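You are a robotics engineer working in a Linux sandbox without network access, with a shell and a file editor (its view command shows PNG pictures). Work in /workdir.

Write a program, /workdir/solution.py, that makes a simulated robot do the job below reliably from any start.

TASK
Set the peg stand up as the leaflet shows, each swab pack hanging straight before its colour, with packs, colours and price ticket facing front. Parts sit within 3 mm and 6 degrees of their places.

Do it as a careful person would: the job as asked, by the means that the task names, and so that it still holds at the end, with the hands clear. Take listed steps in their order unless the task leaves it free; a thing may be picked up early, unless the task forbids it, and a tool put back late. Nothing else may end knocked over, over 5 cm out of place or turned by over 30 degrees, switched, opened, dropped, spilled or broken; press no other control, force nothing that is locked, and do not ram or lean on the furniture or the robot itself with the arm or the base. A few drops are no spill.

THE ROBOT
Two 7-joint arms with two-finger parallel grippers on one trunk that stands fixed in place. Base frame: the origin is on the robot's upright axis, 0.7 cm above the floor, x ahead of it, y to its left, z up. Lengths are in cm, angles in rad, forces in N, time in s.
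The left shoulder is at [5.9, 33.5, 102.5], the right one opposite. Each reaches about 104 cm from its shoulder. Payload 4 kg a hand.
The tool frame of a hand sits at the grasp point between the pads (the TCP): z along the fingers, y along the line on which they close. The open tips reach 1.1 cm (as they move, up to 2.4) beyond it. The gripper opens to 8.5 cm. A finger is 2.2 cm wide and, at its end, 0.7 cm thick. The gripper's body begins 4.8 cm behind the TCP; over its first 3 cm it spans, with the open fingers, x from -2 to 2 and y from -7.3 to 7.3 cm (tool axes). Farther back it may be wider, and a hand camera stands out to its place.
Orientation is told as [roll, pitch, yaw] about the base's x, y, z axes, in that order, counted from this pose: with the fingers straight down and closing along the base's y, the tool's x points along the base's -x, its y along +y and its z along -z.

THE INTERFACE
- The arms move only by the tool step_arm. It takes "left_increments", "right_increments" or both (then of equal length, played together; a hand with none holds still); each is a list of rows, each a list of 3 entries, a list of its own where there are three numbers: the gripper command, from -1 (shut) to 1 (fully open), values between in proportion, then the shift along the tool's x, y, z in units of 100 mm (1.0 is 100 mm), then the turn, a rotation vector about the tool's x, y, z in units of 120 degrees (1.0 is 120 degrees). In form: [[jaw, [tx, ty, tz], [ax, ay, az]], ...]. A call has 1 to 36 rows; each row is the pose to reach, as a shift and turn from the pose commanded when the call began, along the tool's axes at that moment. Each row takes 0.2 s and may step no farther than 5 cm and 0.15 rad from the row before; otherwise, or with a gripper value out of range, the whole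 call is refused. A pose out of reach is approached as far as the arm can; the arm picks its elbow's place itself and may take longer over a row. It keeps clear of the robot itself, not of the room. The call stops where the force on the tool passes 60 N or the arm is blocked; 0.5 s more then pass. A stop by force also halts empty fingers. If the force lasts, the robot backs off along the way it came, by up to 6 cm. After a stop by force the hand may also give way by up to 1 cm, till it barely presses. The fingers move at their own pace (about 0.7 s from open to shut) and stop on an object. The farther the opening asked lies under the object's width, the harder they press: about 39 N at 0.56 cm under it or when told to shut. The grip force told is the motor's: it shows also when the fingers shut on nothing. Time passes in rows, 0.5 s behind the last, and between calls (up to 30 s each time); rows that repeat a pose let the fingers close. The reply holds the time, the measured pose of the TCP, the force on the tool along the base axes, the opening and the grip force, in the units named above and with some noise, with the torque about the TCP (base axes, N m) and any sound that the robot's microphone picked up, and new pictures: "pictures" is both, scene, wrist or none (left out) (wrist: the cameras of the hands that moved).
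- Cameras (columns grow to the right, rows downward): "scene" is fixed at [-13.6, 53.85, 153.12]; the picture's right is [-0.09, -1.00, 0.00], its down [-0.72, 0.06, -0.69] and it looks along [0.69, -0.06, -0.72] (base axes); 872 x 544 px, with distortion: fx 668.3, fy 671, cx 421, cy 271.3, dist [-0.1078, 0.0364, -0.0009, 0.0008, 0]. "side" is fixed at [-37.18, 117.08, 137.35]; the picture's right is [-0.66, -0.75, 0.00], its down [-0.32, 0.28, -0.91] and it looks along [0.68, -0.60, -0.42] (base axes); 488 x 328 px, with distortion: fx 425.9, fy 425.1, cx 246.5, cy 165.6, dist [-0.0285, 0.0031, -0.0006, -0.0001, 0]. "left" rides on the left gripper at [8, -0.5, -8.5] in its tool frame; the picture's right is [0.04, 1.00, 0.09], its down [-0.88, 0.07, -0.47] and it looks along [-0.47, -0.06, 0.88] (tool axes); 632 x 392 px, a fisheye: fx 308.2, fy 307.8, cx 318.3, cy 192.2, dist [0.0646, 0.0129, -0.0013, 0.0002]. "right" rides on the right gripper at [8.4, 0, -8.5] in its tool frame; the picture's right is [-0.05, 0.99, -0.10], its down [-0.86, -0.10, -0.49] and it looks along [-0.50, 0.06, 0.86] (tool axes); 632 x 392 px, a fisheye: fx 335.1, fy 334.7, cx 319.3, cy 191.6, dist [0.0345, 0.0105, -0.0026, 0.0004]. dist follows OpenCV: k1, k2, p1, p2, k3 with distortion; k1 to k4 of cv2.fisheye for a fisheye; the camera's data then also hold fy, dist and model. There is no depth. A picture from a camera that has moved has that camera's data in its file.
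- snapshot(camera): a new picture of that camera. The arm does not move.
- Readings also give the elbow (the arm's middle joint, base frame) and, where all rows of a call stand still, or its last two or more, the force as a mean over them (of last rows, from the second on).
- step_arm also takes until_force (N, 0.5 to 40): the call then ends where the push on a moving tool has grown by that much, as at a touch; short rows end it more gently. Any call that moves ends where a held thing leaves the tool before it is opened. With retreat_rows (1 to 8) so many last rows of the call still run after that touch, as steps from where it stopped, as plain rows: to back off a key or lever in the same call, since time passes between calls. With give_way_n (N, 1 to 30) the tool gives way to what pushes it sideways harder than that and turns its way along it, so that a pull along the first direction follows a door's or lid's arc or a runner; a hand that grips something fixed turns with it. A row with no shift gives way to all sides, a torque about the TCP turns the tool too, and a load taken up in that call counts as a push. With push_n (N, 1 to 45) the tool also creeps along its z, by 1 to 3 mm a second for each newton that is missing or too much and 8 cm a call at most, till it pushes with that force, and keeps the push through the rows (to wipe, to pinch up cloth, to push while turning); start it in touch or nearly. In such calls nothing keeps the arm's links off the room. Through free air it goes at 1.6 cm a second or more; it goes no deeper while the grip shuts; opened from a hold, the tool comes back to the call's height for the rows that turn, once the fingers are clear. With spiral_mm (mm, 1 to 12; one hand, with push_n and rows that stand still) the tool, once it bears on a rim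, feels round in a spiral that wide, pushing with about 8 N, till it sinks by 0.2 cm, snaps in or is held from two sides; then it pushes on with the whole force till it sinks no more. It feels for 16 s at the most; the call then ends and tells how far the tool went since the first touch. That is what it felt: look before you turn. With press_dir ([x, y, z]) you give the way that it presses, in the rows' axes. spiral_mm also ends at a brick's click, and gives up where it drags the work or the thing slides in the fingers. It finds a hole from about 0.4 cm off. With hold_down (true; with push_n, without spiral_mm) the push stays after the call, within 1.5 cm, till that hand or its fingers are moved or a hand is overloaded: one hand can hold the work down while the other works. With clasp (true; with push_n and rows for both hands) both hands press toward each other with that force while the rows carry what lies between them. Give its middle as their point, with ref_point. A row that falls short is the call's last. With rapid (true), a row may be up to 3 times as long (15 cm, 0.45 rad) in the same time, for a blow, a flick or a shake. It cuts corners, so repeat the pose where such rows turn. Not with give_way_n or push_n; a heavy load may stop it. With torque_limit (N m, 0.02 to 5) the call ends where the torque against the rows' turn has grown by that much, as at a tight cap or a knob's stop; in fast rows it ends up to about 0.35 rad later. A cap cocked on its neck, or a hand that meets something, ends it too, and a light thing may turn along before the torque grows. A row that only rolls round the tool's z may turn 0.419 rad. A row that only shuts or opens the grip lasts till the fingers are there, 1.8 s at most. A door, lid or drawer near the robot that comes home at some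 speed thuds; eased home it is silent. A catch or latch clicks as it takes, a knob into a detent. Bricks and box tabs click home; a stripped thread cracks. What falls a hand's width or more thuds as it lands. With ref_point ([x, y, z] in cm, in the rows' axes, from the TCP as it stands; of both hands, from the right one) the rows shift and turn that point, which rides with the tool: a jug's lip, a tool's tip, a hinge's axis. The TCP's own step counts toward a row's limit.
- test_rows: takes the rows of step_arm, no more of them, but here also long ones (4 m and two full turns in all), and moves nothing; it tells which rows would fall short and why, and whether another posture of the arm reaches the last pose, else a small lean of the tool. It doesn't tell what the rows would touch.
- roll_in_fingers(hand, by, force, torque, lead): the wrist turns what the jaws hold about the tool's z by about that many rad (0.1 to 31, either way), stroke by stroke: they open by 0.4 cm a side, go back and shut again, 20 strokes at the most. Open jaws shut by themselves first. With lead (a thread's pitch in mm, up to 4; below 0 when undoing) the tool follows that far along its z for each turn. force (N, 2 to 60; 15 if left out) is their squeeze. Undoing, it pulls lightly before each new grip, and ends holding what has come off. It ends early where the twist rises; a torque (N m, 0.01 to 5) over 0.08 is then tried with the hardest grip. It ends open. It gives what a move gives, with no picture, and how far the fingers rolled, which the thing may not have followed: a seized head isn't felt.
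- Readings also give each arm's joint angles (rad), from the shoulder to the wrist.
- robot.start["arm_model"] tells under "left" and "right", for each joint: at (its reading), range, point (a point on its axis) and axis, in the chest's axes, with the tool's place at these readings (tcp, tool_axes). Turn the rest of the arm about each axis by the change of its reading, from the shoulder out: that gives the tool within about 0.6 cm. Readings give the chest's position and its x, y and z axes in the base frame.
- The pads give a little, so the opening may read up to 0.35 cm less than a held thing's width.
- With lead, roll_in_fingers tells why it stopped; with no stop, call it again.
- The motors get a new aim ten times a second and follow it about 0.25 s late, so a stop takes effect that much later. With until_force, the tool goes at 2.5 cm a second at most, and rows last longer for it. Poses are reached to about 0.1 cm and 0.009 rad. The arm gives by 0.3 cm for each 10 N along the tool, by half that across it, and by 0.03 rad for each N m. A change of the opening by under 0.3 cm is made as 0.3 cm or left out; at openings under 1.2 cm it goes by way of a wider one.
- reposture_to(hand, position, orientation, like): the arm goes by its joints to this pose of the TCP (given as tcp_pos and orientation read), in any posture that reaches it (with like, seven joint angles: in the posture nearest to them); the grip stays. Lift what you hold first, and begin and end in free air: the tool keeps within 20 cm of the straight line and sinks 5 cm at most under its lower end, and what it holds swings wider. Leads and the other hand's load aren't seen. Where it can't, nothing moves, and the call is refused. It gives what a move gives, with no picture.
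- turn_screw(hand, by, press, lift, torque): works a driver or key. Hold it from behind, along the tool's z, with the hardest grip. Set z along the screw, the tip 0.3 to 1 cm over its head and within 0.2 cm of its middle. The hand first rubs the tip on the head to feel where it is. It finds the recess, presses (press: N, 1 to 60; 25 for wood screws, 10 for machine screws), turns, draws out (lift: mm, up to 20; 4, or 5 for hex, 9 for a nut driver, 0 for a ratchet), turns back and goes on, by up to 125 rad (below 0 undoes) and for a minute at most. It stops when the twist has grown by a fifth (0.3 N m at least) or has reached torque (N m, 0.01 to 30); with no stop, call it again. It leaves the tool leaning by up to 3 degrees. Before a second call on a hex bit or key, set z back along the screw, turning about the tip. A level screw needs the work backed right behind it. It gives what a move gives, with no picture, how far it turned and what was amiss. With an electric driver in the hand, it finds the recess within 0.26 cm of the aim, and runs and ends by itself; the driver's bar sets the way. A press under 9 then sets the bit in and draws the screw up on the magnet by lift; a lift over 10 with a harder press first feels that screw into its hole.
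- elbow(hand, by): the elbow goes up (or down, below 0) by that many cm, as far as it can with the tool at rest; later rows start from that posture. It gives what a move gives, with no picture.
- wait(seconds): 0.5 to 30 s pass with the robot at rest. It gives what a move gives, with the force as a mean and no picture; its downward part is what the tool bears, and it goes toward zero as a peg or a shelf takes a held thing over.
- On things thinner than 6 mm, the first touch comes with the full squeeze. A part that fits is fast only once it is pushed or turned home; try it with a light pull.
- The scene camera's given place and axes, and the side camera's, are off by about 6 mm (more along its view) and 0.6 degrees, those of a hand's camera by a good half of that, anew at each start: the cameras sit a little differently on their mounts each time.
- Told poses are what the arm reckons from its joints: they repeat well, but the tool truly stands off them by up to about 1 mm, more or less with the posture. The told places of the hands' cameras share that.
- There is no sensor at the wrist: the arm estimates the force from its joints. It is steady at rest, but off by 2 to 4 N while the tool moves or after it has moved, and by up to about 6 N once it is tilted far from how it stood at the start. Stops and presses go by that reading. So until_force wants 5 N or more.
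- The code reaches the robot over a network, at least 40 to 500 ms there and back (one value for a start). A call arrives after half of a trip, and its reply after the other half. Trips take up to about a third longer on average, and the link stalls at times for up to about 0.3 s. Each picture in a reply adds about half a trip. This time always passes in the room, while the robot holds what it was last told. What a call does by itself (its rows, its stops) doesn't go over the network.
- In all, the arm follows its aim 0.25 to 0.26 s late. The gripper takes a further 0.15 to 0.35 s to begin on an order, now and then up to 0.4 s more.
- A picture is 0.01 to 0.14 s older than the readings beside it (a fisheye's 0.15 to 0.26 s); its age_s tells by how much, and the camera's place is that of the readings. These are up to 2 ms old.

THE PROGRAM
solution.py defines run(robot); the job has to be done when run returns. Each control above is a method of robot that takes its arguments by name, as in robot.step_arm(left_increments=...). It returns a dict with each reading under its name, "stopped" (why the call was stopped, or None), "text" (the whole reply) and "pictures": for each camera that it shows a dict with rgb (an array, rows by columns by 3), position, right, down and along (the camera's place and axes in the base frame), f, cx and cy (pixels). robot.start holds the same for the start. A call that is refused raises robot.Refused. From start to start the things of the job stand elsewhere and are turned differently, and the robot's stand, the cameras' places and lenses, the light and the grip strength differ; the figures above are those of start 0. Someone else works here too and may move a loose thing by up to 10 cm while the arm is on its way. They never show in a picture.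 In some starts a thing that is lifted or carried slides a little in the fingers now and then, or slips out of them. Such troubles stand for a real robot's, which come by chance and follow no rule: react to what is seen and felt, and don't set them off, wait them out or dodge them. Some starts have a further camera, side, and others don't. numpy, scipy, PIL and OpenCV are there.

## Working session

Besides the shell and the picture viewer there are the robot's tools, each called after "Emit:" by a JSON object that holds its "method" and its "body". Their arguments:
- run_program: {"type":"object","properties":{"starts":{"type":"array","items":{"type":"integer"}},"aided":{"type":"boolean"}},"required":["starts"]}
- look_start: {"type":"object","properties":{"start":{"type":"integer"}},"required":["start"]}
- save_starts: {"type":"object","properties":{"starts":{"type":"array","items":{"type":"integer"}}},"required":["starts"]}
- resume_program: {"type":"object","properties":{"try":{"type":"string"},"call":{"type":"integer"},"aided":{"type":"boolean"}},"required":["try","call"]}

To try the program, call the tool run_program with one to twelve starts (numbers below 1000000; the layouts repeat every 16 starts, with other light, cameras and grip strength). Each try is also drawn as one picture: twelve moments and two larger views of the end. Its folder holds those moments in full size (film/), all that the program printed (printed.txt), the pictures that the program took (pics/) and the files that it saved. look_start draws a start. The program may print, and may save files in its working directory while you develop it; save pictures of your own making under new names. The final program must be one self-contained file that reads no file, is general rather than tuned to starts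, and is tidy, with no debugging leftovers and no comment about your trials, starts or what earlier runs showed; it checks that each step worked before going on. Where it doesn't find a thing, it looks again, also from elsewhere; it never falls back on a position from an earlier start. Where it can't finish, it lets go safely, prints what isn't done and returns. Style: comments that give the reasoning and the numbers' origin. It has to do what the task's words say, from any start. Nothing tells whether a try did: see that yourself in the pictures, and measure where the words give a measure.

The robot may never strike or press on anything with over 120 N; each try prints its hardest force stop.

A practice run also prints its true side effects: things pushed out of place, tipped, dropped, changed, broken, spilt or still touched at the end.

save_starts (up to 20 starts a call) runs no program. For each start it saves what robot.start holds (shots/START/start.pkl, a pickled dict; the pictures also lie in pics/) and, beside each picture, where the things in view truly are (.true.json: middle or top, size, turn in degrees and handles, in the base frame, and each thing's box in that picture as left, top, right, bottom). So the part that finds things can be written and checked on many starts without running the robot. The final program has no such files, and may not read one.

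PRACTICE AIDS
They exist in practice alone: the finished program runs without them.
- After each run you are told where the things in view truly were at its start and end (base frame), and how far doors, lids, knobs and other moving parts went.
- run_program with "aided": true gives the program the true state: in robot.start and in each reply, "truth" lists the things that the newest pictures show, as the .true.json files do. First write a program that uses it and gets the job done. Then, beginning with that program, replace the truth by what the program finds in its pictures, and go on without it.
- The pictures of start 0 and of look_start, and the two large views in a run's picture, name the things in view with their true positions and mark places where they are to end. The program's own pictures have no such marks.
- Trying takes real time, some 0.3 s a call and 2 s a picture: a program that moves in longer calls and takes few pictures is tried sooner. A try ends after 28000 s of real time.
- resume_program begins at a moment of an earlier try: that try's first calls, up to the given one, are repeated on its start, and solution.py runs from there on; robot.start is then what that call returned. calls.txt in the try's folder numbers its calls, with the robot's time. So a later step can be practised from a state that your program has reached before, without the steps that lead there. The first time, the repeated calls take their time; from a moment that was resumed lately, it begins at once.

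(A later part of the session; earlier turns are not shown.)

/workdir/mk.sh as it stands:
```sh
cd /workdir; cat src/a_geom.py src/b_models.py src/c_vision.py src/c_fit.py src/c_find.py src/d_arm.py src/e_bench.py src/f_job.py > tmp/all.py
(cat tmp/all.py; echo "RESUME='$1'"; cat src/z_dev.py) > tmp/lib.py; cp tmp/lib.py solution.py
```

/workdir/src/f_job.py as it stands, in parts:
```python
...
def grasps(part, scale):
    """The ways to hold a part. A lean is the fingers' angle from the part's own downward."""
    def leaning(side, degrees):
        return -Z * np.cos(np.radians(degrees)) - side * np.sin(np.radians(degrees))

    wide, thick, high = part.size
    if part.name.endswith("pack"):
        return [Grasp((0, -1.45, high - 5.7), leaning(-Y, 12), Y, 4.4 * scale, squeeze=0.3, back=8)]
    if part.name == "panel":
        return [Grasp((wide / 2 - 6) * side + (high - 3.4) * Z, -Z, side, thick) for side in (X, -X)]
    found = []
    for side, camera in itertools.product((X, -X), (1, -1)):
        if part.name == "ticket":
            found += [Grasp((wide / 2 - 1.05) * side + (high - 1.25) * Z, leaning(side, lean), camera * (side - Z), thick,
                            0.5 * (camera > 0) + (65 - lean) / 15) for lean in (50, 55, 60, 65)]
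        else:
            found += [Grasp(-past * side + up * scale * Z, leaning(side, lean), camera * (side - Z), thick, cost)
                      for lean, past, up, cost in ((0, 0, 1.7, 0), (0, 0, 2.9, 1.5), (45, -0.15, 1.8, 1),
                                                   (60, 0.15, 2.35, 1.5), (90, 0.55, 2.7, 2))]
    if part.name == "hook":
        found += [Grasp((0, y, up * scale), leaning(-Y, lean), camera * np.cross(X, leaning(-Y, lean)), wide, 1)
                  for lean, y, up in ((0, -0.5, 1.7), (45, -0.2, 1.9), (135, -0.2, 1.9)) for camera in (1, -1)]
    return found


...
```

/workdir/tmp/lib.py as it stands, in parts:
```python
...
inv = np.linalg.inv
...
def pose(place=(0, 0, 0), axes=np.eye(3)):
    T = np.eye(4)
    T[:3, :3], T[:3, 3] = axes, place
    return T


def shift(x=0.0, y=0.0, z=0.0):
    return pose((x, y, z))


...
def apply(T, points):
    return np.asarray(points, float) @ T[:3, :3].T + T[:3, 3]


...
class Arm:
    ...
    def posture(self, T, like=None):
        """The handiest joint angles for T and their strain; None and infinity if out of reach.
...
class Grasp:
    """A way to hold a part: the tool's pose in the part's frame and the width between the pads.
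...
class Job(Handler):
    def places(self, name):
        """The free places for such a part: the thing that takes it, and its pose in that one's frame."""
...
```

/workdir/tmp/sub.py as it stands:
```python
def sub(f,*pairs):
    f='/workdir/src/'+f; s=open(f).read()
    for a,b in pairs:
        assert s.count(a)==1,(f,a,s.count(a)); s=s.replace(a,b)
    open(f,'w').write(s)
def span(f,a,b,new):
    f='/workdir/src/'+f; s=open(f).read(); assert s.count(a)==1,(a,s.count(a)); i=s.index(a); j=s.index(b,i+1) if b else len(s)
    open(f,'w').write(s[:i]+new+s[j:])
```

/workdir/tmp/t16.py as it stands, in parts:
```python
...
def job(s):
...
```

```bash
cd /workdir/tmp && cat > t17.py <<'EOF'
from t16 import *
for s in range(16):
    J=job(s); b,h=J.places('ticket')[0]; T=b.pose@h; out=[]
    for cam in (1,-1):
      for lean in (50,55,60,65):
        l=np.radians(lean); g=Grasp((5,0,2.7),-Z*np.cos(l)-X*np.sin(l),cam*(X-Z),.3); q,st=J.arm.posture(T@shift(z=1)@g.pose)
        out.append('--' if q is None else '%.1f(%.1f %.2f %.1f)'%(st,q[2],q[5],q[6]))
    print(s,apply(inv(J.board),J.arm.shoulder).round(0),*out)
print(J.arm.limits)
EOF
python t17.py; grep -n "=====\|ticket" ../runs/012_start9/dbg.txt | tail -32 | cut -c1-220
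```

```text
0 [-23. -42.  30.] 0.3(0.3 1.66 0.6) 0.7(0.3 1.76 0.6) 1.4(0.4 1.86 0.7) 2.5(0.5 1.97 0.7) 0.8(0.3 1.66 -2.5) 1.2(0.4 1.75 -2.5) 1.9(0.5 1.85 -2.4) 2.9(0.5 1.97 -2.4)
1 [-15. -48.  30.] 0.2(0.2 1.54 0.7) 0.3(0.3 1.62 0.7) 0.5(0.4 1.69 0.7) 1.0(0.5 1.77 0.8) 0.6(0.2 1.54 -2.5) 0.7(0.4 1.60 -2.4) 0.9(0.4 1.69 -2.4) 1.3(0.5 1.77 -2.4)
2 [-19. -43.  30.] 0.1(0.2 1.56 0.6) 0.3(0.3 1.64 0.6) 0.6(0.4 1.73 0.7) 1.2(0.4 1.82 0.7) 0.6(0.2 1.56 -2.6) 0.8(0.4 1.63 -2.5) 1.1(0.4 1.73 -2.5) 1.6(0.5 1.81 -2.4)
3 [-20. -46.  31.] 0.3(0.3 1.63 0.7) 0.6(0.4 1.72 0.7) 1.2(0.4 1.82 0.7) 2.1(0.5 1.92 0.8) 0.7(0.3 1.63 -2.5) 1.0(0.4 1.72 -2.4) 1.6(0.5 1.81 -2.4) 2.5(0.5 1.92 -2.4)
4 [-16. -46.  29.] 0.1(0.2 1.55 0.6) 0.3(0.3 1.62 0.7) 0.5(0.4 1.69 0.7) 0.9(0.5 1.77 0.8) 0.6(0.2 1.55 -2.5) 0.7(0.4 1.60 -2.4) 0.9(0.4 1.69 -2.4) 1.4(0.5 1.77 -2.4)
5 [-20. -48.  29.] 0.4(0.3 1.67 0.7) 0.8(0.4 1.76 0.8) 1.5(0.5 1.86 0.8) 2.6(0.5 1.97 0.8) 0.8(0.4 1.66 -2.4) 1.2(0.4 1.76 -2.4) 1.9(0.5 1.86 -2.3) 2.9(0.5 1.97 -2.3)
6 [-20. -49.  30.] 0.5(0.3 1.69 0.7) 1.0(0.4 1.79 0.8) 1.8(0.5 1.89 0.8) 3.2(0.6 2.01 0.9) 0.9(0.4 1.68 -2.4) 1.4(0.4 1.79 -2.4) 2.2(0.5 1.89 -2.3) 3.5(0.6 2.01 -2.3)
7 [-19. -40.  30.] 0.1(0.1 1.56 0.5) 0.2(0.3 1.62 0.6) 0.5(0.4 1.71 0.6) 1.0(0.4 1.80 0.6) 0.6(0.3 1.53 -2.5) 0.7(0.3 1.62 -2.5) 1.0(0.4 1.71 -2.5) 1.5(0.5 1.79 -2.4)
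8 [-22. -38.  31.] 0.2(0.2 1.61 0.5) 0.4(0.3 1.70 0.6) 1.0(0.4 1.79 0.6) 1.7(0.4 1.90 0.6) 0.7(0.3 1.60 -2.6) 0.9(0.4 1.69 -2.5) 1.4(0.4 1.79 -2.5) 2.2(0.5 1.89 -2.5)
9 [-18. -42.  29.] 0.1(0.1 1.56 0.5) 0.2(0.3 1.61 0.6) 0.5(0.4 1.69 0.7) 0.9(0.4 1.78 0.7) 0.6(0.2 1.54 -2.6) 0.7(0.3 1.61 -2.5) 0.9(0.4 1.69 -2.5) 1.3(0.5 1.77 -2.4)
10 [-16. -39.  29.] 0.1(0.1 1.49 0.5) 0.1(0.2 1.56 0.5) 0.3(0.3 1.63 0.6) 0.5(0.4 1.70 0.6) 0.6(0.3 1.45 -2.5) 0.7(0.3 1.54 -2.6) 0.7(0.4 1.61 -2.5) 1.0(0.5 1.68 -2.5)
11 [-14. -41.  29.] 0.1(0.1 1.45 0.5) 0.1(0.1 1.54 0.5) 0.2(0.2 1.60 0.5) 0.4(0.4 1.64 0.6) 0.6(0.3 1.41 -2.5) 0.7(0.3 1.49 -2.5) 0.7(0.3 1.58 -2.6) 0.8(0.4 1.64 -2.5)
12 [-22. -43.  29.] 0.4(0.3 1.67 0.7) 0.8(0.4 1.76 0.7) 1.5(0.4 1.87 0.7) 2.6(0.5 1.98 0.8) 0.8(0.3 1.67 -2.5) 1.3(0.4 1.76 -2.4) 2.0(0.5 1.86 -2.4) 3.0(0.5 1.98 -2.4)
13 [-11. -41.  29.] 0.1(0.1 1.39 0.5) 0.1(0.1 1.47 0.5) 0.2(0.2 1.53 0.5) 0.2(0.3 1.59 0.6) 0.7(0.3 1.34 -2.5) 0.7(0.3 1.42 -2.6) 0.7(0.3 1.50 -2.6) 0.7(0.4 1.56 -2.5)
14 [-17. -39.  30.] 0.1(0.1 1.51 0.5) 0.1(0.2 1.58 0.5) 0.3(0.3 1.65 0.6) 0.6(0.4 1.72 0.6) 0.6(0.3 1.47 -2.6) 0.7(0.3 1.56 -2.6) 0.8(0.4 1.63 -2.5) 1.1(0.5 1.71 -2.5)
15 [-16. -40.  29.] 0.1(0.1 1.48 0.5) 0.1(0.2 1.55 0.5) 0.2(0.3 1.62 0.6) 0.5(0.4 1.69 0.6) 0.6(0.3 1.44 -2.5) 0.7(0.3 1.53 -2.6) 0.7(0.4 1.60 -2.5) 1.0(0.4 1.69 -2.5)
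[[-3.05  3.05]
 [-2.2   2.2 ]
 [-3.05  3.05]
 [ 0.03  2.53]
 [-3.05  3.05]
 [-2.04  2.04]
 [-3.05  3.05]]
6:[13 24s] #4 found ticket m0.35 [-23.7    1.84   0.06] [ -0.   -0.3 179.9] 0.858 [0.35, 0.32] ERR [ 0.23 -0.04  0.45] yaw 140/140.0 tilt 0/0
12:[23 46s] ===== panel 0
37:[54 106s] ===== hook 0
57:[84 173s] ===== hook 0
77:[114 243s] ===== hook 0
97:[142 304s] ===== blue pack 0
117:[168 355s] ===== green pack 0
138:[197 413s] ===== orange pack 0
158:[227 468s] ===== ticket 0
159:[234 480s] #64 found ticket m0.73 [-23.77   1.88  -0.06] [ 0.1 -0.1 -0. ] 0.978 [0.73, 0.73] ERR [ 0.03 -0.14  0.01] yaw -40/140.0 tilt 0/0
160:[234 480s]       busy ticket -0.455 0.115
161:[234 480s]       busy ticket 0.415 0.15
165:[238 490s] #65 hover ticket m1.00 [-23.78   1.97  -0.06] [   0.1    0.2 -180. ] 1.0 [0.748] 2.0 [ 0.049  0.071 -0.004] ERR [ 0.02 -0.05  0.01] yaw 140/140.0 tilt 0/0
167:[242 497s] #66 load ticket m0.95 [-23.73   1.84   2.85] [   2.1    0.6 -179.8] [-0.04 -0.04 -0.1 ] [0.2 1.  0.1] [0.633] 0.29 ERR [-0.02  0.03 -0.08] yaw 140/140.0 tilt 1/0
168:[246 512s] #67 load ticket m0.84 [-0.31 -7.45  5.28] [ 0.4  4.4 -0.1] [-0.03  0.04 -0.12] [-0.1  1.1  0. ] [0.641] 0.29 ERR [-0.05 -0.04 -0.16] yaw -40/-40.0 tilt 4/3
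169:[248 514s] #68 load ticket m0.87 [-0.47 -4.68  3.49] [-0.3  3.9  0.4] [ 0.03 -0.04  0.1 ] [0.2 0.8 0. ] [0.594] 0.29 ERR [-0.24 -0.02 -0.24] yaw -40/-40.0 tilt 4/3
175:[253 521s] #70 load ticket m0.90 [-0.11 -4.53  2.07] [0.4 0.6 0.5] [ 0.03 -0.    0.04] [ 0.1  0.8 -0. ] [0.596] 0.29 ERR [-0.14 -0.02 -0.26] yaw -40/-40.0 tilt 1/0
177:[256 524s] #71 load ticket m0.83 [-0.33 -4.56  3.7 ] [0.1 5.3 0.1] [-0.06  0.01  0.02] [0.2 1.5 0.1] [0.594] 0.29 ERR [-0.15 -0.12 -0.24] yaw -40/-40.0 tilt 5/4
183:[261 531s] #73 load ticket m0.90 [ 0.16 -4.45  2.21] [0.2 0.1 0.1] [ 0.07 -0.01  0.03] [ 0.1  1.1 -0. ] [0.599] 0.29 ERR [-0.19 -0.05 -0.23] yaw -40/-40.0 tilt 0/0
185:[264 534s] #74 load ticket m0.80 [-0.4  -4.6   3.56] [-0.1  4.4  0.1] [ 0.04 -0.04  0.1 ] [0.2 1.4 0. ] [0.598] 0.29 ERR [-0.31 -0.08 -0.28] yaw -40/-40.0 tilt 4/4
190:[269 541s] #76 load ticket m0.88 [ 0.02 -4.57  0.91] [ 0.1  0.7 -0.1] [-0.03  0.01 -0.07] [ 0.1  1.9 -0. ] [0.594] 0.29 ERR [-0.15 -0.03 -0.22] yaw -40/-40.0 tilt 1/0
192:[276 561s]       busy ticket -0.446 0.175
193:[276 561s]       busy ticket -0.455 0.166
194:[276 561s] #77 review ticket m1.00 [ 0.12 -4.6   1.22] [ 0.6  0.1 -0.1] 1.0 [ 0.12 -0.09 -0.01] [ 0.6  0.1 -0.1] front 1.281 ERR [-0.07 -0.09  0.09] yaw -40/-40.0 tilt 1/0
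```

```bash
cd /workdir/tmp && cat > e1.py <<'EOF'
from sub import *
sub('f_job.py',("0.5 * (camera > 0) + (65 - lean) / 15) for","0.5 * (camera > 0) + (65 - lean) / 15, back=3.5) for"))
EOF
python e1.py; sh ../mk.sh; python t16.py | sed 's/| pa.*| ti/ ti/' | tr '\n' ';'
```

```text
0  ti 4.4 g5 | [ 0.48 -0.03 -0.13];1  ti 3.5 g5 | [ 0.44 -0.06 -0.16];2  ti 3.7 g5 | [ 0.43 -0.07 -0.17];[[0.8, inf, 0.1], [0.9, inf, 0.3], [inf, inf, 0.5], [inf, inf, 0.7], [1.2, inf, 0.1], [1.3, 2.4, 0.3], [1.5, 3.5, 0.5], [1.6, inf, 0.7], [inf, inf, 1.0], [inf, inf, 1.2], [inf, inf, 1.4], [inf, inf, 1.6], [inf, inf, 1.0], [inf, 1.9, 1.2], [inf, 2.1, 1.4], [inf, 2.2, 1.6]];3  ti 4.4 g5 | [ 0.37 -0.14 -0.24];4  ti 3.4 g5 | [ 0.49 -0.02 -0.12];5  ti 4.7 g5 | [ 0.37 -0.14 -0.24];6  ti 4.9 g5 | [ 0.4 -0.1 -0.2];7  ti 3.7 g5 | [ 0.41 -0.09 -0.19];8  ti 4.3 g5 | [ 0.37 -0.14 -0.24];9  ti 3.6 g5 | [ 0.4 -0.1 -0.2];10  ti 3.5 g5 | [ 0.38 -0.12 -0.22];11  ti 3.1 g5 | [ 0.46 -0.05 -0.15];12  ti 4.7 g5 | [ 0.39 -0.11 -0.21];13  ti 3.5 g5 | [ 0.37 -0.13 -0.23];14  ti 3.4 g5 | [ 0.41 -0.09 -0.19];15  ti 3.4 g5 | [ 0.4 -0.1 -0.2];
```

Emit:
{"method": "run_program", "body": {"starts": [0,2,5,6], "aided": true}}

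```text
start 0: the program ran to its end; ended at 621 s after 341 calls; force stops 0; side effects: none; picture: runs/013_start0/film.png
truly, at the start (base frame, cm): back panel middle [43.6, 68.6, 81.6], turned 131.0 degrees; peg hook middle [32.4, 43.4, 74.1], turned -29.0 degrees; blue swab pack middle [59.1, 24.1, 77.7], turned -49.0 degrees; peg hook middle [30.5, 68.1, 74.1], turned 130.0 degrees; green swab pack middle [72.3, 20.5, 77.7], turned -49.0 degrees; peg hook middle [51.3, 26.4, 74.1], turned 63.0 degrees; orange swab pack middle [70.3, 34.0, 77.7], turned -49.0 degrees; price ticket middle [38.0, 63.7, 74.1], turned 131.0 degrees; stand foot middle [52.8, 43.7, 73.5], turned -49.0 degrees; peg stand board middle [52.8, 43.7, 73.0], turned -49.0 degrees
truly, at the end (base frame, cm): back panel middle [55.3, 45.8, 82.2], turned -49.0 degrees; peg hook middle [57.7, 39.2, 90.1], turned -49.0 degrees; blue swab pack middle [48.5, 48.6, 84.5], turned -50.0 degrees; peg hook middle [49.0, 49.0, 90.0], turned -49.0 degrees; green swab pack middle [52.8, 43.6, 84.5], turned -48.0 degrees; peg hook middle [53.4, 44.1, 90.0], turned -49.0 degrees; orange swab pack middle [70.3, 34.0, 77.7], turned -49.0 degrees; price ticket middle [38.0, 63.7, 74.1], turned 131.0 degrees; stand foot middle [52.8, 43.7, 73.5], turned -49.0 degrees; peg stand board middle [52.8, 43.7, 73.0], turned -49.0 degrees
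hook: the arm was stopped on its way (stopped in row 8 (left hand): the held thing left the tool; the commanded pose is now the measured one)
green pack: it is not in its place
green pack: it was not found
green pack: it was not found

start 2: the program ran to its end; ended at 478 s after 273 calls; force stops 0; side effects: pegs ticket is still touched; picture: runs/013_start2/film.png
truly, at the start (base frame, cm): back panel middle [38.3, 74.0, 81.3], turned 136.0 degrees; peg hook middle [28.3, 52.4, 73.9], turned 47.0 degrees; blue swab pack middle [56.7, 32.0, 77.5], turned -44.0 degrees; peg hook middle [26.8, 62.3, 74.7], turned -44.0 degrees; green swab pack middle [69.8, 29.4, 77.5], turned -44.0 degrees; peg hook middle [31.4, 46.3, 72.2], turned -15.0 degrees; orange swab pack middle [66.9, 42.4, 77.5], turned -44.0 degrees; price ticket middle [33.2, 68.8, 74.0], turned 136.0 degrees; stand foot middle [49.2, 50.6, 73.3], turned -44.0 degrees; peg stand board middle [49.2, 50.6, 72.9], turned -44.0 degrees
truly, at the end (base frame, cm): back panel middle [51.5, 52.8, 81.9], turned -44.0 degrees; peg hook middle [54.3, 46.5, 89.5], turned -44.0 degrees; blue swab pack middle [44.7, 55.0, 84.1], turned -44.0 degrees; peg hook middle [49.7, 51.0, 89.5], turned -44.0 degrees; green swab pack middle [49.3, 50.6, 84.1], turned -45.0 degrees; peg hook middle [45.1, 55.4, 89.5], turned -44.0 degrees; orange swab pack middle [53.9, 46.2, 84.1], turned -44.0 degrees; price ticket middle [45.6, 47.4, 81.0], turned -44.0 degrees; stand foot middle [49.2, 50.5, 73.3], turned -44.0 degrees; peg stand board middle [49.1, 50.5, 72.9], turned -44.0 degrees; peg stand leaflet middle [80.6, 57.6, 84.5], turned -39.0 degrees; tip viewer board middle [59.0, 58.4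, 53.5], turned -44.0 degrees
ticket: it is not seen in the fingers
ticket: it is not seen in the fingers
ticket: it is not seen in the fingers

start 5: the program ran to its end; ended at 606 s after 309 calls; force stops 0; side effects: none; picture: runs/013_start5/film.png
truly, at the start (base frame, cm): back panel middle [48.0, 71.9, 82.3], turned 129.0 degrees; peg hook middle [32.4, 72.9, 74.6], turned 24.0 degrees; blue swab pack middle [61.2, 29.7, 78.7], turned -51.0 degrees; peg hook middle [31.1, 51.8, 73.5], turned -73.0 degrees; green swab pack middle [73.5, 25.8, 78.7], turned -51.0 degrees; peg hook middle [63.4, 56.0, 75.2], turned -148.0 degrees; orange swab pack middle [72.1, 38.5, 78.7], turned -51.0 degrees; price ticket middle [42.6, 67.5, 75.3], turned 129.0 degrees; stand foot middle [55.9, 48.2, 74.7], turned -51.0 degrees; peg stand board middle [55.9, 48.2, 74.2], turned -51.0 degrees
truly, at the end (base frame, cm): back panel middle [58.2, 50.1, 82.9], turned -51.0 degrees; peg hook middle [60.1, 43.6, 90.2], turned -50.0 degrees; blue swab pack middle [51.8, 52.7, 84.9], turned -54.0 degrees; peg hook middle [52.3, 53.1, 90.1], turned -51.0 degrees; green swab pack middle [73.5, 25.8, 78.7], turned -51.0 degrees; peg hook middle [56.2, 48.4, 90.2], turned -51.0 degrees; orange swab pack middle [72.1, 38.5, 78.7], turned -51.0 degrees; price ticket middle [42.6, 67.5, 75.3], turned 129.0 degrees; stand foot middle [56.0, 48.2, 74.7], turned -51.0 degrees; peg stand board middle [56.0, 48.2, 74.2], turned -51.0 degrees
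hook: the arm was stopped on its way (stopped in row 4 (left hand): the held thing left the tool; the commanded pose is now the measured one)
blue pack: it is not in its place
blue pack: it was not found
blue pack: it was not found

start 6: the program ran to its end; ended at 474 s after 250 calls; force stops 0; side effects: none; picture: runs/013_start6/film.png
truly, at the start (base frame, cm): back panel middle [48.8, 72.9, 82.0], turned 129.0 degrees; peg hook middle [34.7, 81.5, 73.0], turned -70.0 degrees; blue swab pack middle [62.3, 29.7, 78.3], turned -51.0 degrees; peg hook middle [26.6, 69.2, 74.7], turned -112.0 degrees; green swab pack middle [74.8, 25.7, 78.3], turned -51.0 degrees; peg hook middle [39.4, 43.7, 73.0], turned -67.0 degrees; orange swab pack middle [73.4, 38.8, 78.3], turned -51.0 degrees; price ticket middle [43.3, 68.4, 74.8], turned 129.0 degrees; stand foot middle [56.9, 48.7, 74.2], turned -51.0 degrees; peg stand board middle [56.9, 48.7, 73.7], turned -51.0 degrees
truly, at the end (base frame, cm): back panel middle [59.2, 50.5, 82.6], turned -51.0 degrees; peg hook middle [53.1, 53.7, 90.0], turned -51.0 degrees; blue swab pack middle [52.3, 53.0, 84.7], turned -56.0 degrees; peg hook middle [57.1, 48.8, 90.1], turned -51.0 degrees; green swab pack middle [74.8, 25.7, 78.3], turned -51.0 degrees; peg hook middle [61.1, 43.9, 90.1], turned -51.0 degrees; orange swab pack middle [73.4, 38.8, 78.3], turned -51.0 degrees; price ticket middle [43.3, 68.3, 74.8], turned 129.0 degrees; stand foot middle [56.9, 48.7, 74.2], turned -51.0 degrees; peg stand board middle [56.9, 48.7, 73.7], turned -51.0 degrees; peg stand leaflet middle [96.3, 56.3, 85.3], turned -57.0 degrees
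truly, parts that move: brown carton left bottom flap turns from 90 (shut) to 0 (open) degrees: 0 at the start, 0 to 0 on the way, 0 at the end
green pack: there is no way to take it as it lies
green pack: there is no way to take it as it lies
green pack: there is no way to take it as it lies
```

```bash
cd /workdir && cut -c1-215 runs/013_start0/dbg.txt | grep -v "^ \|plan\|CHECK" | head -150
```

```text
[13 23s] foot [ 0.447 -0.535 -0.123 -0.012  0.025 -0.374  0.072  0.692 -0.005 -0.001  0.008] 0.876 0.995 [52.865 43.675 72.347] -48.706
[13 23s] #0 found panel m0.25 [-24.85   9.47  -0.04] [   0.4    0.7 -179.9] 0.835 [0.25, 0.22] ERR [-0.05 -0.09  0.15] yaw 131/131.0 tilt 0/0
[13 23s] #1 found blue pack m0.08 [18.78 -7.44 -0.02] [-0.  -0.1 -2.4] 0.468 [0.08, 0.07] ERR [-0.08  0.1   0.19] yaw -51/-49.0 tilt 0/0
[13 23s] #2 found green pack m0.17 [30.23 -0.05 -0.  ] [ 0.2  0.  -0.5] 0.771 [0.17] ERR [-0.02 -0.07  0.21] yaw -49/-49.0 tilt 0/0
[13 23s] #3 found orange pack m0.31 [18.84  7.49  0.  ] [ -0.1  -0.9 179.1] 0.829 [0.31, 0.31] ERR [0.07 1.42 0.22] yaw 130/-49.0 tilt 1/0
[13 23s] #4 found ticket m0.25 [-24.79   2.02  -0.01] [   0.     1.2 -180. ] 0.713 [0.25, 0.24] ERR [ 0.06 -0.05  0.23] yaw 131/131.0 tilt 1/0
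[13 23s] #5 found hook m0.39 [  9.64 -13.46   0.05] [ -1.   -0.8 111.2] 0.896 [0.39, 0.14, 0.12] ERR [-0.02  0.01  0.23] yaw 62/63.0 tilt 1/0
[13 23s] #6 found hook m0.25 [-14.14 -13.18  -0.09] [-0.1 -0.1 20.1] 0.784 [0.25, 0.11, 0.06] ERR [0.01 0.05 0.05] yaw -29/-29.0 tilt 0/0
[13 23s] #7 found hook m0.16 [-33.15  -3.15   0.  ] [  -1.     0.1 -179.8] 0.677 [0.16, 0.04, 0.02] ERR [-0.03  0.02  0.14] yaw 131/130.0 tilt 1/0
[23 44s] foot [-0.04   0.023 -0.303 -0.001 -0.001 -0.291 -0.17   0.949 -0.009 -0.003  0.006] 0.847 0.993 [52.856 43.72  72.044] -48.739
[23 44s] ===== panel 0
[29 53s] #8 found panel m0.45 [-24.83   9.35  -0.01] [ -0.1   0.4 180. ] 0.918 [0.45, 0.45] ERR [-0.04 -0.06 -0.13] yaw 131/131.0 tilt 0/0
[29 53s]       busy panel 0.418 0.006
[29 53s]       busy panel -0.386 0.472
[29 53s] chosen 0 0.313 None
[32 59s] #9 hover panel m1.00 [-24.82   9.35  -0.01] [  0.    0.3 179.9] 0.974 [0.622] 2.0 [ 0.007  0.001 -0.005] ERR [-0.02 -0.06 -0.13] yaw 131/131.0 tilt 0/0
[34 64s] gripped 0.79 0.795 [-0.1 -0.4  2. ]
[36 66s] #10 load panel m1.00 [-24.86   9.27   2.91] [  0.2   0.6 179.8] [0.06 0.01 0.08] [ 0.  -0.   0.1] [0.421] 0.79 ERR [ 0.09  0.04 -0.21] yaw 131/131.0 tilt 0/0
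[39 74s] #11 load panel m0.99 [-0.47  0.49  5.85] [ 0.2  4.  -0.2] [0.1  0.04 0.02] [0.1 0.1 0.1] [0.495] 0.79 ERR [-0.18  0.07 -0.2 ] yaw -49/-49.0 tilt 4/4
[41 75s] #12 load panel m0.99 [-0.61  3.41  4.15] [-0.1  4.3  0.2] [ 0.12  0.04 -0.05] [ 0.1 -0.   0. ] [0.47] 0.79 ERR [-0.08  0.06 -0.1 ] yaw -49/-49.0 tilt 4/4
[41 75s] #13 base foot m1.00 [0.   0.06 0.  ] [-0. -0.  0.] 0.914 ERR [ 0.03  0.12 -0.16] yaw -49/-49.0 tilt 0/0
[43 78s] entered 0 [-0.65 -0.03 -0.77] 0.68 [ 1.5  0.5 -0.6]
[44 81s]    >> stopped in row 8 (left hand): the force on the too []
[44 81s] slid -0.15 [-0.15 -0.01 -0.77] 0.91 [-1.7  0.7 -1.8]
[45 84s] upright [ 0.1   0.   -0.86] -0.91 [-2.3 -0.1 -0.9]
[46 86s]    >> stopped in row 9 (left hand): the force on the too []
[46 86s] home [ 0.19  0.01 -1.91] -2.23 [-0.  -0.4  0.2]
[47 86s] #14 load panel m0.98 [-0.11  3.52  0.46] [ 0.1 -0.1 -0.1] [0.11 0.04 0.06] [ 0.  -0.9  0. ] [0.491] 0.79 ERR [-0.15  0.01 -0.26] yaw -49/-49.0 tilt 0/0
[47 86s] seen [-0.11 -0.03 -2.11] -2.13 [-0.  -0.4  0.2]
[56 99s] #15 base foot m1.00 [ 0.02 -0.01  0.  ] [-0. -0. -0.] 0.971 ERR [ 0.04  0.04 -0.16] yaw -49/-49.0 tilt 0/0
[56 99s]       busy panel -0.322 0.494
[56 99s]       busy panel -0.347 0.48
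[56 99s] #16 review panel m1.00 [0.18 3.38 0.73] [ 0.1 -0.2 -0.3] 0.72 [ 0.16 -0.08  0.13] [ 0.1 -0.2 -0.3] front 4.553 ERR [ 0.13 -0.14  0.01] yaw -49/-49.0 tilt 0/0
[56 99s] ('blue', 'green', 'orange')
[56 99s] ===== hook 0
[63 113s] #17 found hook m0.36 [-33.25  -3.29   0.22] [  2.5   0.6 179.6] 0.748 [0.36, 0.11, 0.09] ERR [-0.11 -0.06  0.03] yaw 131/130.0 tilt 2/0
[63 113s] chosen 1 2.558 None
[66 117s] #18 hover hook m1.00 [-33.22  -3.24   0.22] [  2.5   0.5 179.5] 0.793 [0.619] 2.0 [0.05  0.007 0.003] ERR [-0.08 -0.02  0.04] yaw 131/130.0 tilt 2/0
[68 122s] gripped 1.87 1.868 [-0.6 -0.1  1.4]
[70 124s] #19 load hook m0.82 [-33.26  -3.29   2.97] [  1.1   1.3 179.3] [ 0.05 -0.    0.35] [ 0. -1. -0.] [0.458] 1.87 ERR [-0.07  0.02  0.16] yaw 131/130.0 tilt 1/1
[71 126s]    >> stopped in row 8 (left hand): the held thing left the tool; the commanded pose is now the measured one ['heard: thud']
[71 126s] TROUBLE hook the arm was stopped on its way (stopped in row 8 (left hand): the held thing left the tool; the commanded pose is now the measured one)
[73 129s] ===== hook 1
[79 136s] #20 found hook m0.27 [-32.94   2.17   1.  ] [-112.5   26.3  113. ] 0.783 [0.27, 0.24, 0.16] ERR [-0.01 -0.04 -0.16] yaw 135/-126.0 tilt 90/90
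[92 160s] #21 found blue pack m0.11 [18.92 -7.43 -0.01] [ 0.   0.  -0.5] 0.583 [0.11] ERR [ 0.05  0.12 -0.11] yaw -49/-49.0 tilt 0/0
[92 160s] #22 found green pack m0.18 [29.94 -0.03 -0.  ] [   0.     0.2 -179.3] 0.739 [0.18] ERR [-0.35  1.35 -0.09] yaw 132/-49.0 tilt 0/0
[92 160s] #23 found orange pack m0.30 [18.85  7.6  -0.02] [  0.1  -1.2 179.6] 0.81 [0.3, 0.3] ERR [ 0.05  1.52 -0.11] yaw 131/-49.0 tilt 1/0
[92 160s] #24 found ticket m0.39 [-24.84   1.96  -0.02] [ -0.1  -1.  179.7] 0.761 [0.39, 0.38, 0.35] ERR [-0.03 -0.07 -0.09] yaw 131/131.0 tilt 1/0
[92 160s] #25 found hook m0.42 [  9.7  -13.55   0.01] [ -1.4   0.4 112.1] 0.953 [0.42, 0.21, 0.1] ERR [-0.02  0.01 -0.15] yaw 63/63.0 tilt 1/0
[92 160s] #26 found hook m0.25 [-14.15 -13.26  -0.06] [-0.7  1.5 19. ] 0.839 [0.25, 0.12, 0.12] ERR [-0.04  0.02 -0.21] yaw -30/-29.0 tilt 2/0
[92 160s] #27 found hook m0.20 [-32.9    2.2    0.97] [-112.8   24.8  113.1] 0.778 [0.2, 0.11, 0.11] ERR [-0.01 -0.01 -0.15] yaw 41/-126.0 tilt 90/90
[99 177s] #28 found hook m0.28 [-32.94   2.19   1.09] [-112.9   25.6  112.8] 0.747 [0.28, 0.14, 0.12] ERR [-0.03 -0.02 -0.05] yaw 16/-126.0 tilt 90/90
[99 177s] chosen 17 3.231 None
[102 182s] #29 hover hook m1.00 [-32.89   2.22   1.16] [-112.8   25.5  112.7] 0.895 [0.472] 2.0 [ 0.061 -0.013  0.071] ERR [0.03 0.02 0.02] yaw 18/-126.0 tilt 90/90
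[104 187s] gripped 1.87 1.868 [-0.4  1.4  0.9]
[106 189s] #30 load hook m0.62 [-32.89   2.25   3.98] [-111.1   25.2  113.8] [ 0.1  -0.01  0.05] [-0.   1.5  0.1] [0.433] 1.87 ERR [-0.1   0.04  0.  ] yaw 86/-88.0 tilt 88/90
[109 197s] #31 load hook m0.73 [-7.14  0.35 22.4 ] [ 0.2 16.2 -0.3] [ 0.04 -0.02  0.07] [ 0.   2.5 -0. ] [0.465] 1.87 ERR [-0.02  0.12  0.05] yaw -49/-49.0 tilt 16/19
[111 199s] #32 load hook m0.65 [-7.13  3.38 20.75] [ 0.3 17.5 -0.3] [ 0.03 -0.01  0.09] [-0.  2.  0.] [0.47] 1.87 ERR [-0.05  0.02 -0.01] yaw -49/-49.0 tilt 17/19
[111 199s] #33 base panel m1.00 [0.18 3.32 0.73] [-0.6 -0.2 -0.1] 0.857 ERR [ 0.12 -0.08  0.01] yaw -49/-49.0 tilt 1/0
[113 203s] entered 0 [-0.24  0.03 -0.35] 0.24 [-0.3 -0.7  2.2]
[114 205s] slid 0 [ 0.09  0.09 -0.15] 0.44 [-4.7 -0.   2.7]
[115 207s] upright [ 0.16  0.01 -0.27] -0.27 [-0.9  1.5  0.6]
[116 210s]    >> stopped in row 10 (left hand): the force on the to []
[116 210s] home [-0.08  0.01 -1.55] -1.56 [-1.4  1.4  1.9]
[117 210s] #34 load hook m0.65 [-6.43  3.53 16.2 ] [-0.5 -0.5 -0.1] [ 0.03 -0.03  0.16] [0.  2.2 0. ] [0.37] 1.87 ERR [ 0.02 -0.02 -0.05] yaw -49/-48.0 tilt 1/2
[117 210s] seen [-0.03  0.04 -1.59] -1.6 [-1.4  1.4  1.9]
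[124 220s] #35 base panel m1.00 [0.18 3.3  0.73] [-0.3 -0.2  0. ] 0.288 ERR [ 0.12 -0.14  0.01] yaw -49/-49.0 tilt 0/0
[124 220s] #36 review hook m1.00 [-6.63  3.56 15.95] [0.6 0.3 0.2] 0.887 [-0.21  0.07 -0.25] [1.2 0.4 0.3] front True ERR [-0.15  0.12 -0.24] yaw -49/-49.0 tilt 1/0
[124 220s] ===== hook 0
[130 233s] #37 found hook m0.25 [-14.02 -13.14  -0.05] [ 0.5 -0.5 18.7] 0.736 [0.25, 0.1, 0.04] ERR [ 0.02  0.08 -0.23] yaw -30/-29.0 tilt 1/0
[130 233s] chosen 0 1.743 None
[134 246s] #38 hover hook m1.00 [-14.09 -13.17  -0.02] [ 0.4 -0.5 18.7] 0.747 [0.405] 2.0 [-0.062  0.032  0.025] ERR [-0.05  0.06 -0.21] yaw -30/-29.0 tilt 1/0
[136 251s] gripped 1.87 1.868 [-0.6  0.   2.1]
[138 253s] #39 load hook m0.68 [-14.27 -13.33   2.79] [ 0.2  1.9 18.8] [-0.11  0.03  0.18] [-0.  -2.3  0. ] [0.158] 1.87 ERR [-0.09 -0.01 -0.3 ] yaw -30/-30.0 tilt 2/0
[141 258s] #40 load hook m0.61 [ 7.52  0.51 22.49] [ -0.8 -18.    0.1] [-0.13  0.02  0.11] [-0.  -1.6 -0. ] [0.244] 1.87 ERR [-0.04 -0.01 -0.24] yaw -49/-49.0 tilt 18/19
[143 259s] #41 load hook m0.62 [ 7.49  3.6  20.65] [ -0.6 -14.9   0. ] [-0.09  0.02  0.18] [-0.1 -4.1  0. ] [0.254] 1.87 ERR [-0.06  0.1  -0.25] yaw -49/-49.0 tilt 15/19
[143 259s] #42 base panel m1.00 [0.18 3.36 0.73] [-1.7 -0.2  0. ] 0.429 ERR [0.12 0.15 0.  ] yaw -49/-49.0 tilt 2/0
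[145 263s]    >> stopped in row 9 (left hand): the force on the too []
[145 263s] blocked 0 [-0.37  0.09  1.03] 1.61 [0.3 0.1 0.9]
[147 264s] #43 load hook m0.53 [ 7.51  3.92 20.85] [ -1.6 -18.7   0.7] [-0.11 -0.02  0.1 ] [ 0.  -2.8 -0. ] [0.234] 1.87 ERR [-0.04  0.09 -0.24] yaw -48/-48.0 tilt 19/21
[147 264s] #44 base panel m1.00 [0.18 3.47 0.73] [-0.1 -0.2  0.1] 0.406 ERR [0.12 0.   0.01] yaw -49/-49.0 tilt 0/0
[149 269s] entered 0.06 [-0.3  -0.03 -0.28] 0.31 [-0.1 -0.1  1.1]
[150 270s] slid 0 [ 0.2  -0.02 -0.31] 0.28 [ 0.6 -0.   1.1]
[151 273s] upright [ 0.25  0.02 -0.31] -0.32 [-1.1  0.2  0.1]
[152 276s] home [ 0.06  0.09 -1.76] -1.76 [-1.8 -0.2  6.9]
[153 276s] #45 load hook m0.51 [ 6.68  3.6  16.  ] [0.2 0.1 0.3] [-0.05  0.    0.17] [-0.  -2.9  0. ] [0.101] 1.87 ERR [-0.08  0.09 -0.27] yaw -48/-49.0 tilt 0/2
[153 276s] seen [ 0.    0.07 -1.82] -1.83 [-1.8 -0.2  6.9]
[159 283s] #46 base panel m1.00 [0.15 3.4  0.73] [ 0.2 -0.2  0.2] 0.422 ERR [ 0.09 -0.13  0.01] yaw -49/-49.0 tilt 0/0
[159 283s] #47 review hook m1.00 [ 6.52  3.51 15.99] [ 0.5 -0.6  0.3] 0.831 [-0.14  0.15 -0.25] [ 0.3 -0.5  0.1] front True ERR [-0.13 -0.   -0.2 ] yaw -48/-48.0 tilt 1/0
[159 283s] ===== hook 0
[165 296s] #48 found hook m0.39 [  9.75 -13.62   0.06] [ -1.5   0.9 111.7] 0.793 [0.39, 0.08, 0.06] ERR [ 0.04 -0.07 -0.1 ] yaw 63/63.0 tilt 1/0
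[165 296s] chosen 15 0.987 None
[168 305s] #49 hover hook m1.00 [  9.77 -13.58   0.03] [ -1.5   0.9 111.7] 0.782 [0.461] 2.0 [ 0.044  0.009 -0.031] ERR [ 0.06 -0.03 -0.14] yaw 63/63.0 tilt 1/0
[170 310s] gripped 1.85 1.868 [-0.9  0.2  1.8]
[172 312s] #50 load hook m0.57 [  9.79 -13.51   2.99] [ -0.6   0.4 111.9] [0.04 0.01 0.03] [-0.  1.  0.] [0.184] 1.85 ERR [ 0.03 -0.04 -0.08] yaw 63/63.0 tilt 1/0
[175 319s] #51 load hook m0.55 [ 0.79  0.17 22.65] [  0.2 -18.2   0.4] [-0.05  0.02 -0.11] [-0.   1.9 -0. ] [0.312] 1.85 ERR [-0.19 -0.02 -0.02] yaw -48/-49.0 tilt 18/17
[177 320s] #52 load hook m0.69 [ 0.96  3.25 20.65] [  0.3 -15.5   0.4] [0.14 0.01 0.02] [-0.1 -0.2 -0. ] [0.274] 1.85 ERR [-0.03  0.07 -0.1 ] yaw -48/-49.0 tilt 16/16
[177 320s] #53 base panel m1.00 [0.15 3.31 0.73] [-0.3 -0.2  0.2] 0.845 ERR [ 0.09 -0.12  0.01] yaw -49/-49.0 tilt 0/0
[179 325s] entered 0 [-0.28 -0.1  -0.25] 0.33 [-0.6 -0.   1.8]
[180 326s] slid 0 [ 0.13 -0.08 -0.29] 0.3 [1.2 0.5 0.9]
[181 329s] upright [ 0.19 -0.06 -0.34] -0.34 [-1.  -0.3 -0.3]
[182 332s]    >> stopped in row 10 (left hand): the force on the to []
[182 332s] home [ 0.11 -0.02 -1.65] -1.66 [-2.1 -0.9  1.5]
[183 332s] #54 load hook m0.80 [-0.09  3.41 15.9 ] [-0.   1.4  0.6] [ 0.16 -0.    0.27] [-0.  -1.7  0. ] [0.129] 1.85 ERR [-0.15  0.05 -0.37] yaw -48/-48.0 tilt 1/0
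[183 332s] seen [ 0.15 -0.01 -1.88] -1.94 [-2.1 -0.9  1.5]
[189 342s] #55 base panel m1.00 [0.16 3.36 0.73] [-0.  -0.2  0. ] 0.439 ERR [ 0.1  -0.13  0.01] yaw -49/-49.0 tilt 0/0
[189 342s] #56 review hook m1.00 [ 0.04  3.44 16.15] [0.7 0.2 0.1] 0.767 [-0.08  0.08 -0.07] [0.7 0.4 0. ] front True ERR [-0.01 -0.   -0.05] yaw -49/-49.0 tilt 1/0
[189 342s] ===== blue pack 0
[190 346s] reposture [ 0.522  0.756  0.801  1.124 -0.52   1.456 -0.698] [ 0.152  0.675  0.     1.104  0.     1.363 -1.044] True
[197 357s] #57 found blue pack m0.40 [18.87 -7.48 -0.02] [  -0.    -0.3 -178.2] 0.831 [0.4, 0.33] ERR [-0.01  1.47 -0.11] yaw 133/-49.0 tilt 0/0
[197 357s]       busy blue pack -0.407 0.012
[197 357s]       busy blue pack 0.415 0.068
[197 357s] chosen 0 0.678 None
[200 364s] #58 hover blue pack m1.00 [18.83 -7.54 -0.01] [-0.1  0.   1.7] 0.491 [0.414] 2.0 [-0.074 -0.005  0.004] ERR [-0.02  0.02 -0.1 ] yaw -47/-49.0 tilt 0/0
[202 370s] gripped 4.32 4.371 [-0.2 -0.7  1.5]
[204 372s] #59 load blue pack m0.72 [18.95 -7.58  2.75] [-0.1 -0.2  1.7] [-0.12  0.06  0.14] [-0.  -0.2  0. ] [0.347] 4.32 ERR [ 0.02 -0.09 -0.34] yaw -47/-49.0 tilt 0/0
[206 374s] #60 load blue pack m0.72 [-6.61 -5.18  7.13] [5.  0.  0.5] [-0.13  0.08  0.18] [-0.1 -0.3  0. ] [0.336] 4.32 ERR [ 0.04 -0.13 -0.35] yaw -48/-50.0 tilt 5/5
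[208 376s] #61 load blue pack m0.71 [-6.62 -3.88  7.21] [ 5.1 -0.2  0.1] [-0.13  0.06  0.18] [-0.1 -0.3  0. ] [0.347] 4.32 ERR [ 0.08 -0.12 -0.37] yaw -49/-50.0 tilt 5/5
[208 376s] #62 base hook m1.00 [-6.55  3.92 15.94] [-0.9  0.3  0.1] 0.65 ERR [ 0.01  0.46 -0.19] yaw -49/-49.0 tilt 1/0
[210 377s] #63 load blue pack m0.65 [-6.51 -1.97  7.4 ] [ 5.2 -0.2  0.2] [-0.14  0.06  0.18] [-0.1 -0.2 -0. ] [0.347] 4.32 ERR [ 0.03 -0.06 -0.38] yaw -49/-50.0 tilt 5/5
[210 377s] #64 base hook m1.00 [-6.47  3.53 15.94] [ 0.   0.3 -0.3] 0.704 ERR [ 0.07  0.04 -0.23] yaw -49/-49.0 tilt 0/0
[211 381s] thread True [-0.867 -0.836  0.   ]
[212 381s] #65 load blue pack m0.74 [-6.48  1.34  7.08] [ 4.6 -0.1  0.2] [-0.17  0.06  0.21] [-0.  -0.8  0. ] [0.336] 4.32 ERR [ 0.01 -0.1  -0.38] yaw -49/-50.0 tilt 5/5
[212 381s] #66 base hook m1.00 [-6.47  3.5  15.93] [ 0.6  0.3 -0.9] 0.591 ERR [ 0.04 -0.01 -0.26] yaw -50/-49.0 tilt 1/0
[213 382s] lowered [ 0.187 -0.696  0.   ]
[220 394s] #67 base hook m1.00 [-6.64  3.27 15.91] [ 0.9  0.3 -0.2] 0.538 ERR [-0.12  0.03 -0.19] yaw -49/-49.0 tilt 1/4
[220 394s]       busy blue pack -0.274 0.084
[220 394s]       busy blue pack -0.31 0.096
[220 394s] #68 review blue pack m1.00 [-6.82  1.41  6.73] [ 5.8  0.9 -1.5] 0.464 [-0.03  0.08 -0.03] [-0.1  0.6 -1.3] front 1.172 ERR [-0.22  0.21 -0.26] yaw -50/-50.0 tilt 6/5
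[220 394s] ===== green pack 0
[227 407s] #69 found green pack m0.41 [30.24  0.02  0.05] [-0.1 -0.1  0.3] 0.92 [0.41, 0.36] ERR [-0.04  0.03 -0.04] yaw -48/-49.0 tilt 0/0
[227 407s]       busy green pack -0.415 0.121
[227 407s]       busy green pack 0.411 0.011
[227 407s] chosen 0 1.105 None
[230 411s] #70 hover green pack m1.00 [30.29 -0.02  0.04] [-0.1 -0.   0.3] 0.736 [0.479] 2.0 [ 0.004 -0.059 -0.007] ERR [ 0.01 -0.01 -0.05] yaw -48/-49.0 tilt 0/0
[232 417s] gripped 4.27 4.371 [-1.1 -0.6  1.3]
[234 419s] #71 load green pack m0.81 [30.39 -0.14  2.89] [-0.3 -0.3  0.6] [-0.18  0.08  0.23] [ 0.  -0.4  0. ] [0.347] 4.27 ERR [ 0.01 -0.04 -0.3 ] yaw -48/-48.0 tilt 0/0
[237 425s] #72 load green pack m0.81 [ 0.05 -5.31  7.36] [ 5.2 -0.2  0.2] [-0.17  0.07  0.19] [ 0.  -0.5  0. ] [0.347] 4.27 ERR [ 0.06 -0.08 -0.32] yaw -49/-49.0 tilt 5/6
[239 426s] #73 load green pack m0.81 [ 0.08 -4.01  7.39] [ 5.2 -0.2  0.2] [-0.16  0.07  0.21] [-0.  -0.4 -0. ] [0.347] 4.27 ERR [ 0.03 -0.05 -0.28] yaw -49/-49.0 tilt 5/6
[239 426s] #74 base hook m1.00 [ 0.05  4.17 16.13] [-2.1  0.2  0. ] 0.889 ERR [-0.01  1.1   0.06] yaw -49/-49.0 tilt 2/1
[241 428s] #75 load green pack m0.87 [ 0.04 -1.65  7.8 ] [ 5.4 -0.2  0.2] [-0.16  0.11  0.21] [-0.  -0.1  0. ] [0.349] 4.27 ERR [ 0.08 -0.04 -0.28] yaw -49/-49.0 tilt 5/6
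[241 428s] #76 base hook m1.00 [ 0.04  3.45 16.15] [0.7 0.2 0.5] 0.621 ERR [-0.    0.14 -0.15] yaw -48/-49.0 tilt 1/1
[242 431s] thread True [-0.106 -1.637 -0.4  ]
[243 431s] #77 load green pack m0.83 [0.03 1.21 7.32] [ 4.8 -0.3  0.2] [-0.2   0.07  0.2 ] [ 0.  -0.9  0. ] [0.347] 4.27 ERR [-0.02 -0.11 -0.35] yaw -49/-49.0 tilt 5/6
[243 431s] #78 base hook m1.00 [-0.01  3.35 16.14] [ 0.8  0.2 -0.5] 0.477 ERR [-0.09  0.18 -0.06] yaw -49/-49.0 tilt 1/1
[244 433s] lowered [ 0.187 -0.696  0.6  ]
[251 446s] #79 base hook m1.00 [ 0.06  3.1  16.14] [ 2.4  0.2 -0.1] 0.525 ERR [-0.01 -0.12 -0.03] yaw -49/-49.0 tilt 2/4
[251 446s]       busy green pack -0.281 0.212
[251 446s]       busy green pack -0.282 0.156
[251 446s] #80 review green pack m1.00 [0.06 1.67 6.85] [ 8.  -0.4  2.3] 0.357 [-0.04  0.13 -0.12] [ 0.6 -0.4  2.4] front 2.58 ERR [ 0.01  0.33 -0.2 ] yaw -47/-48.0 tilt 8/5
```

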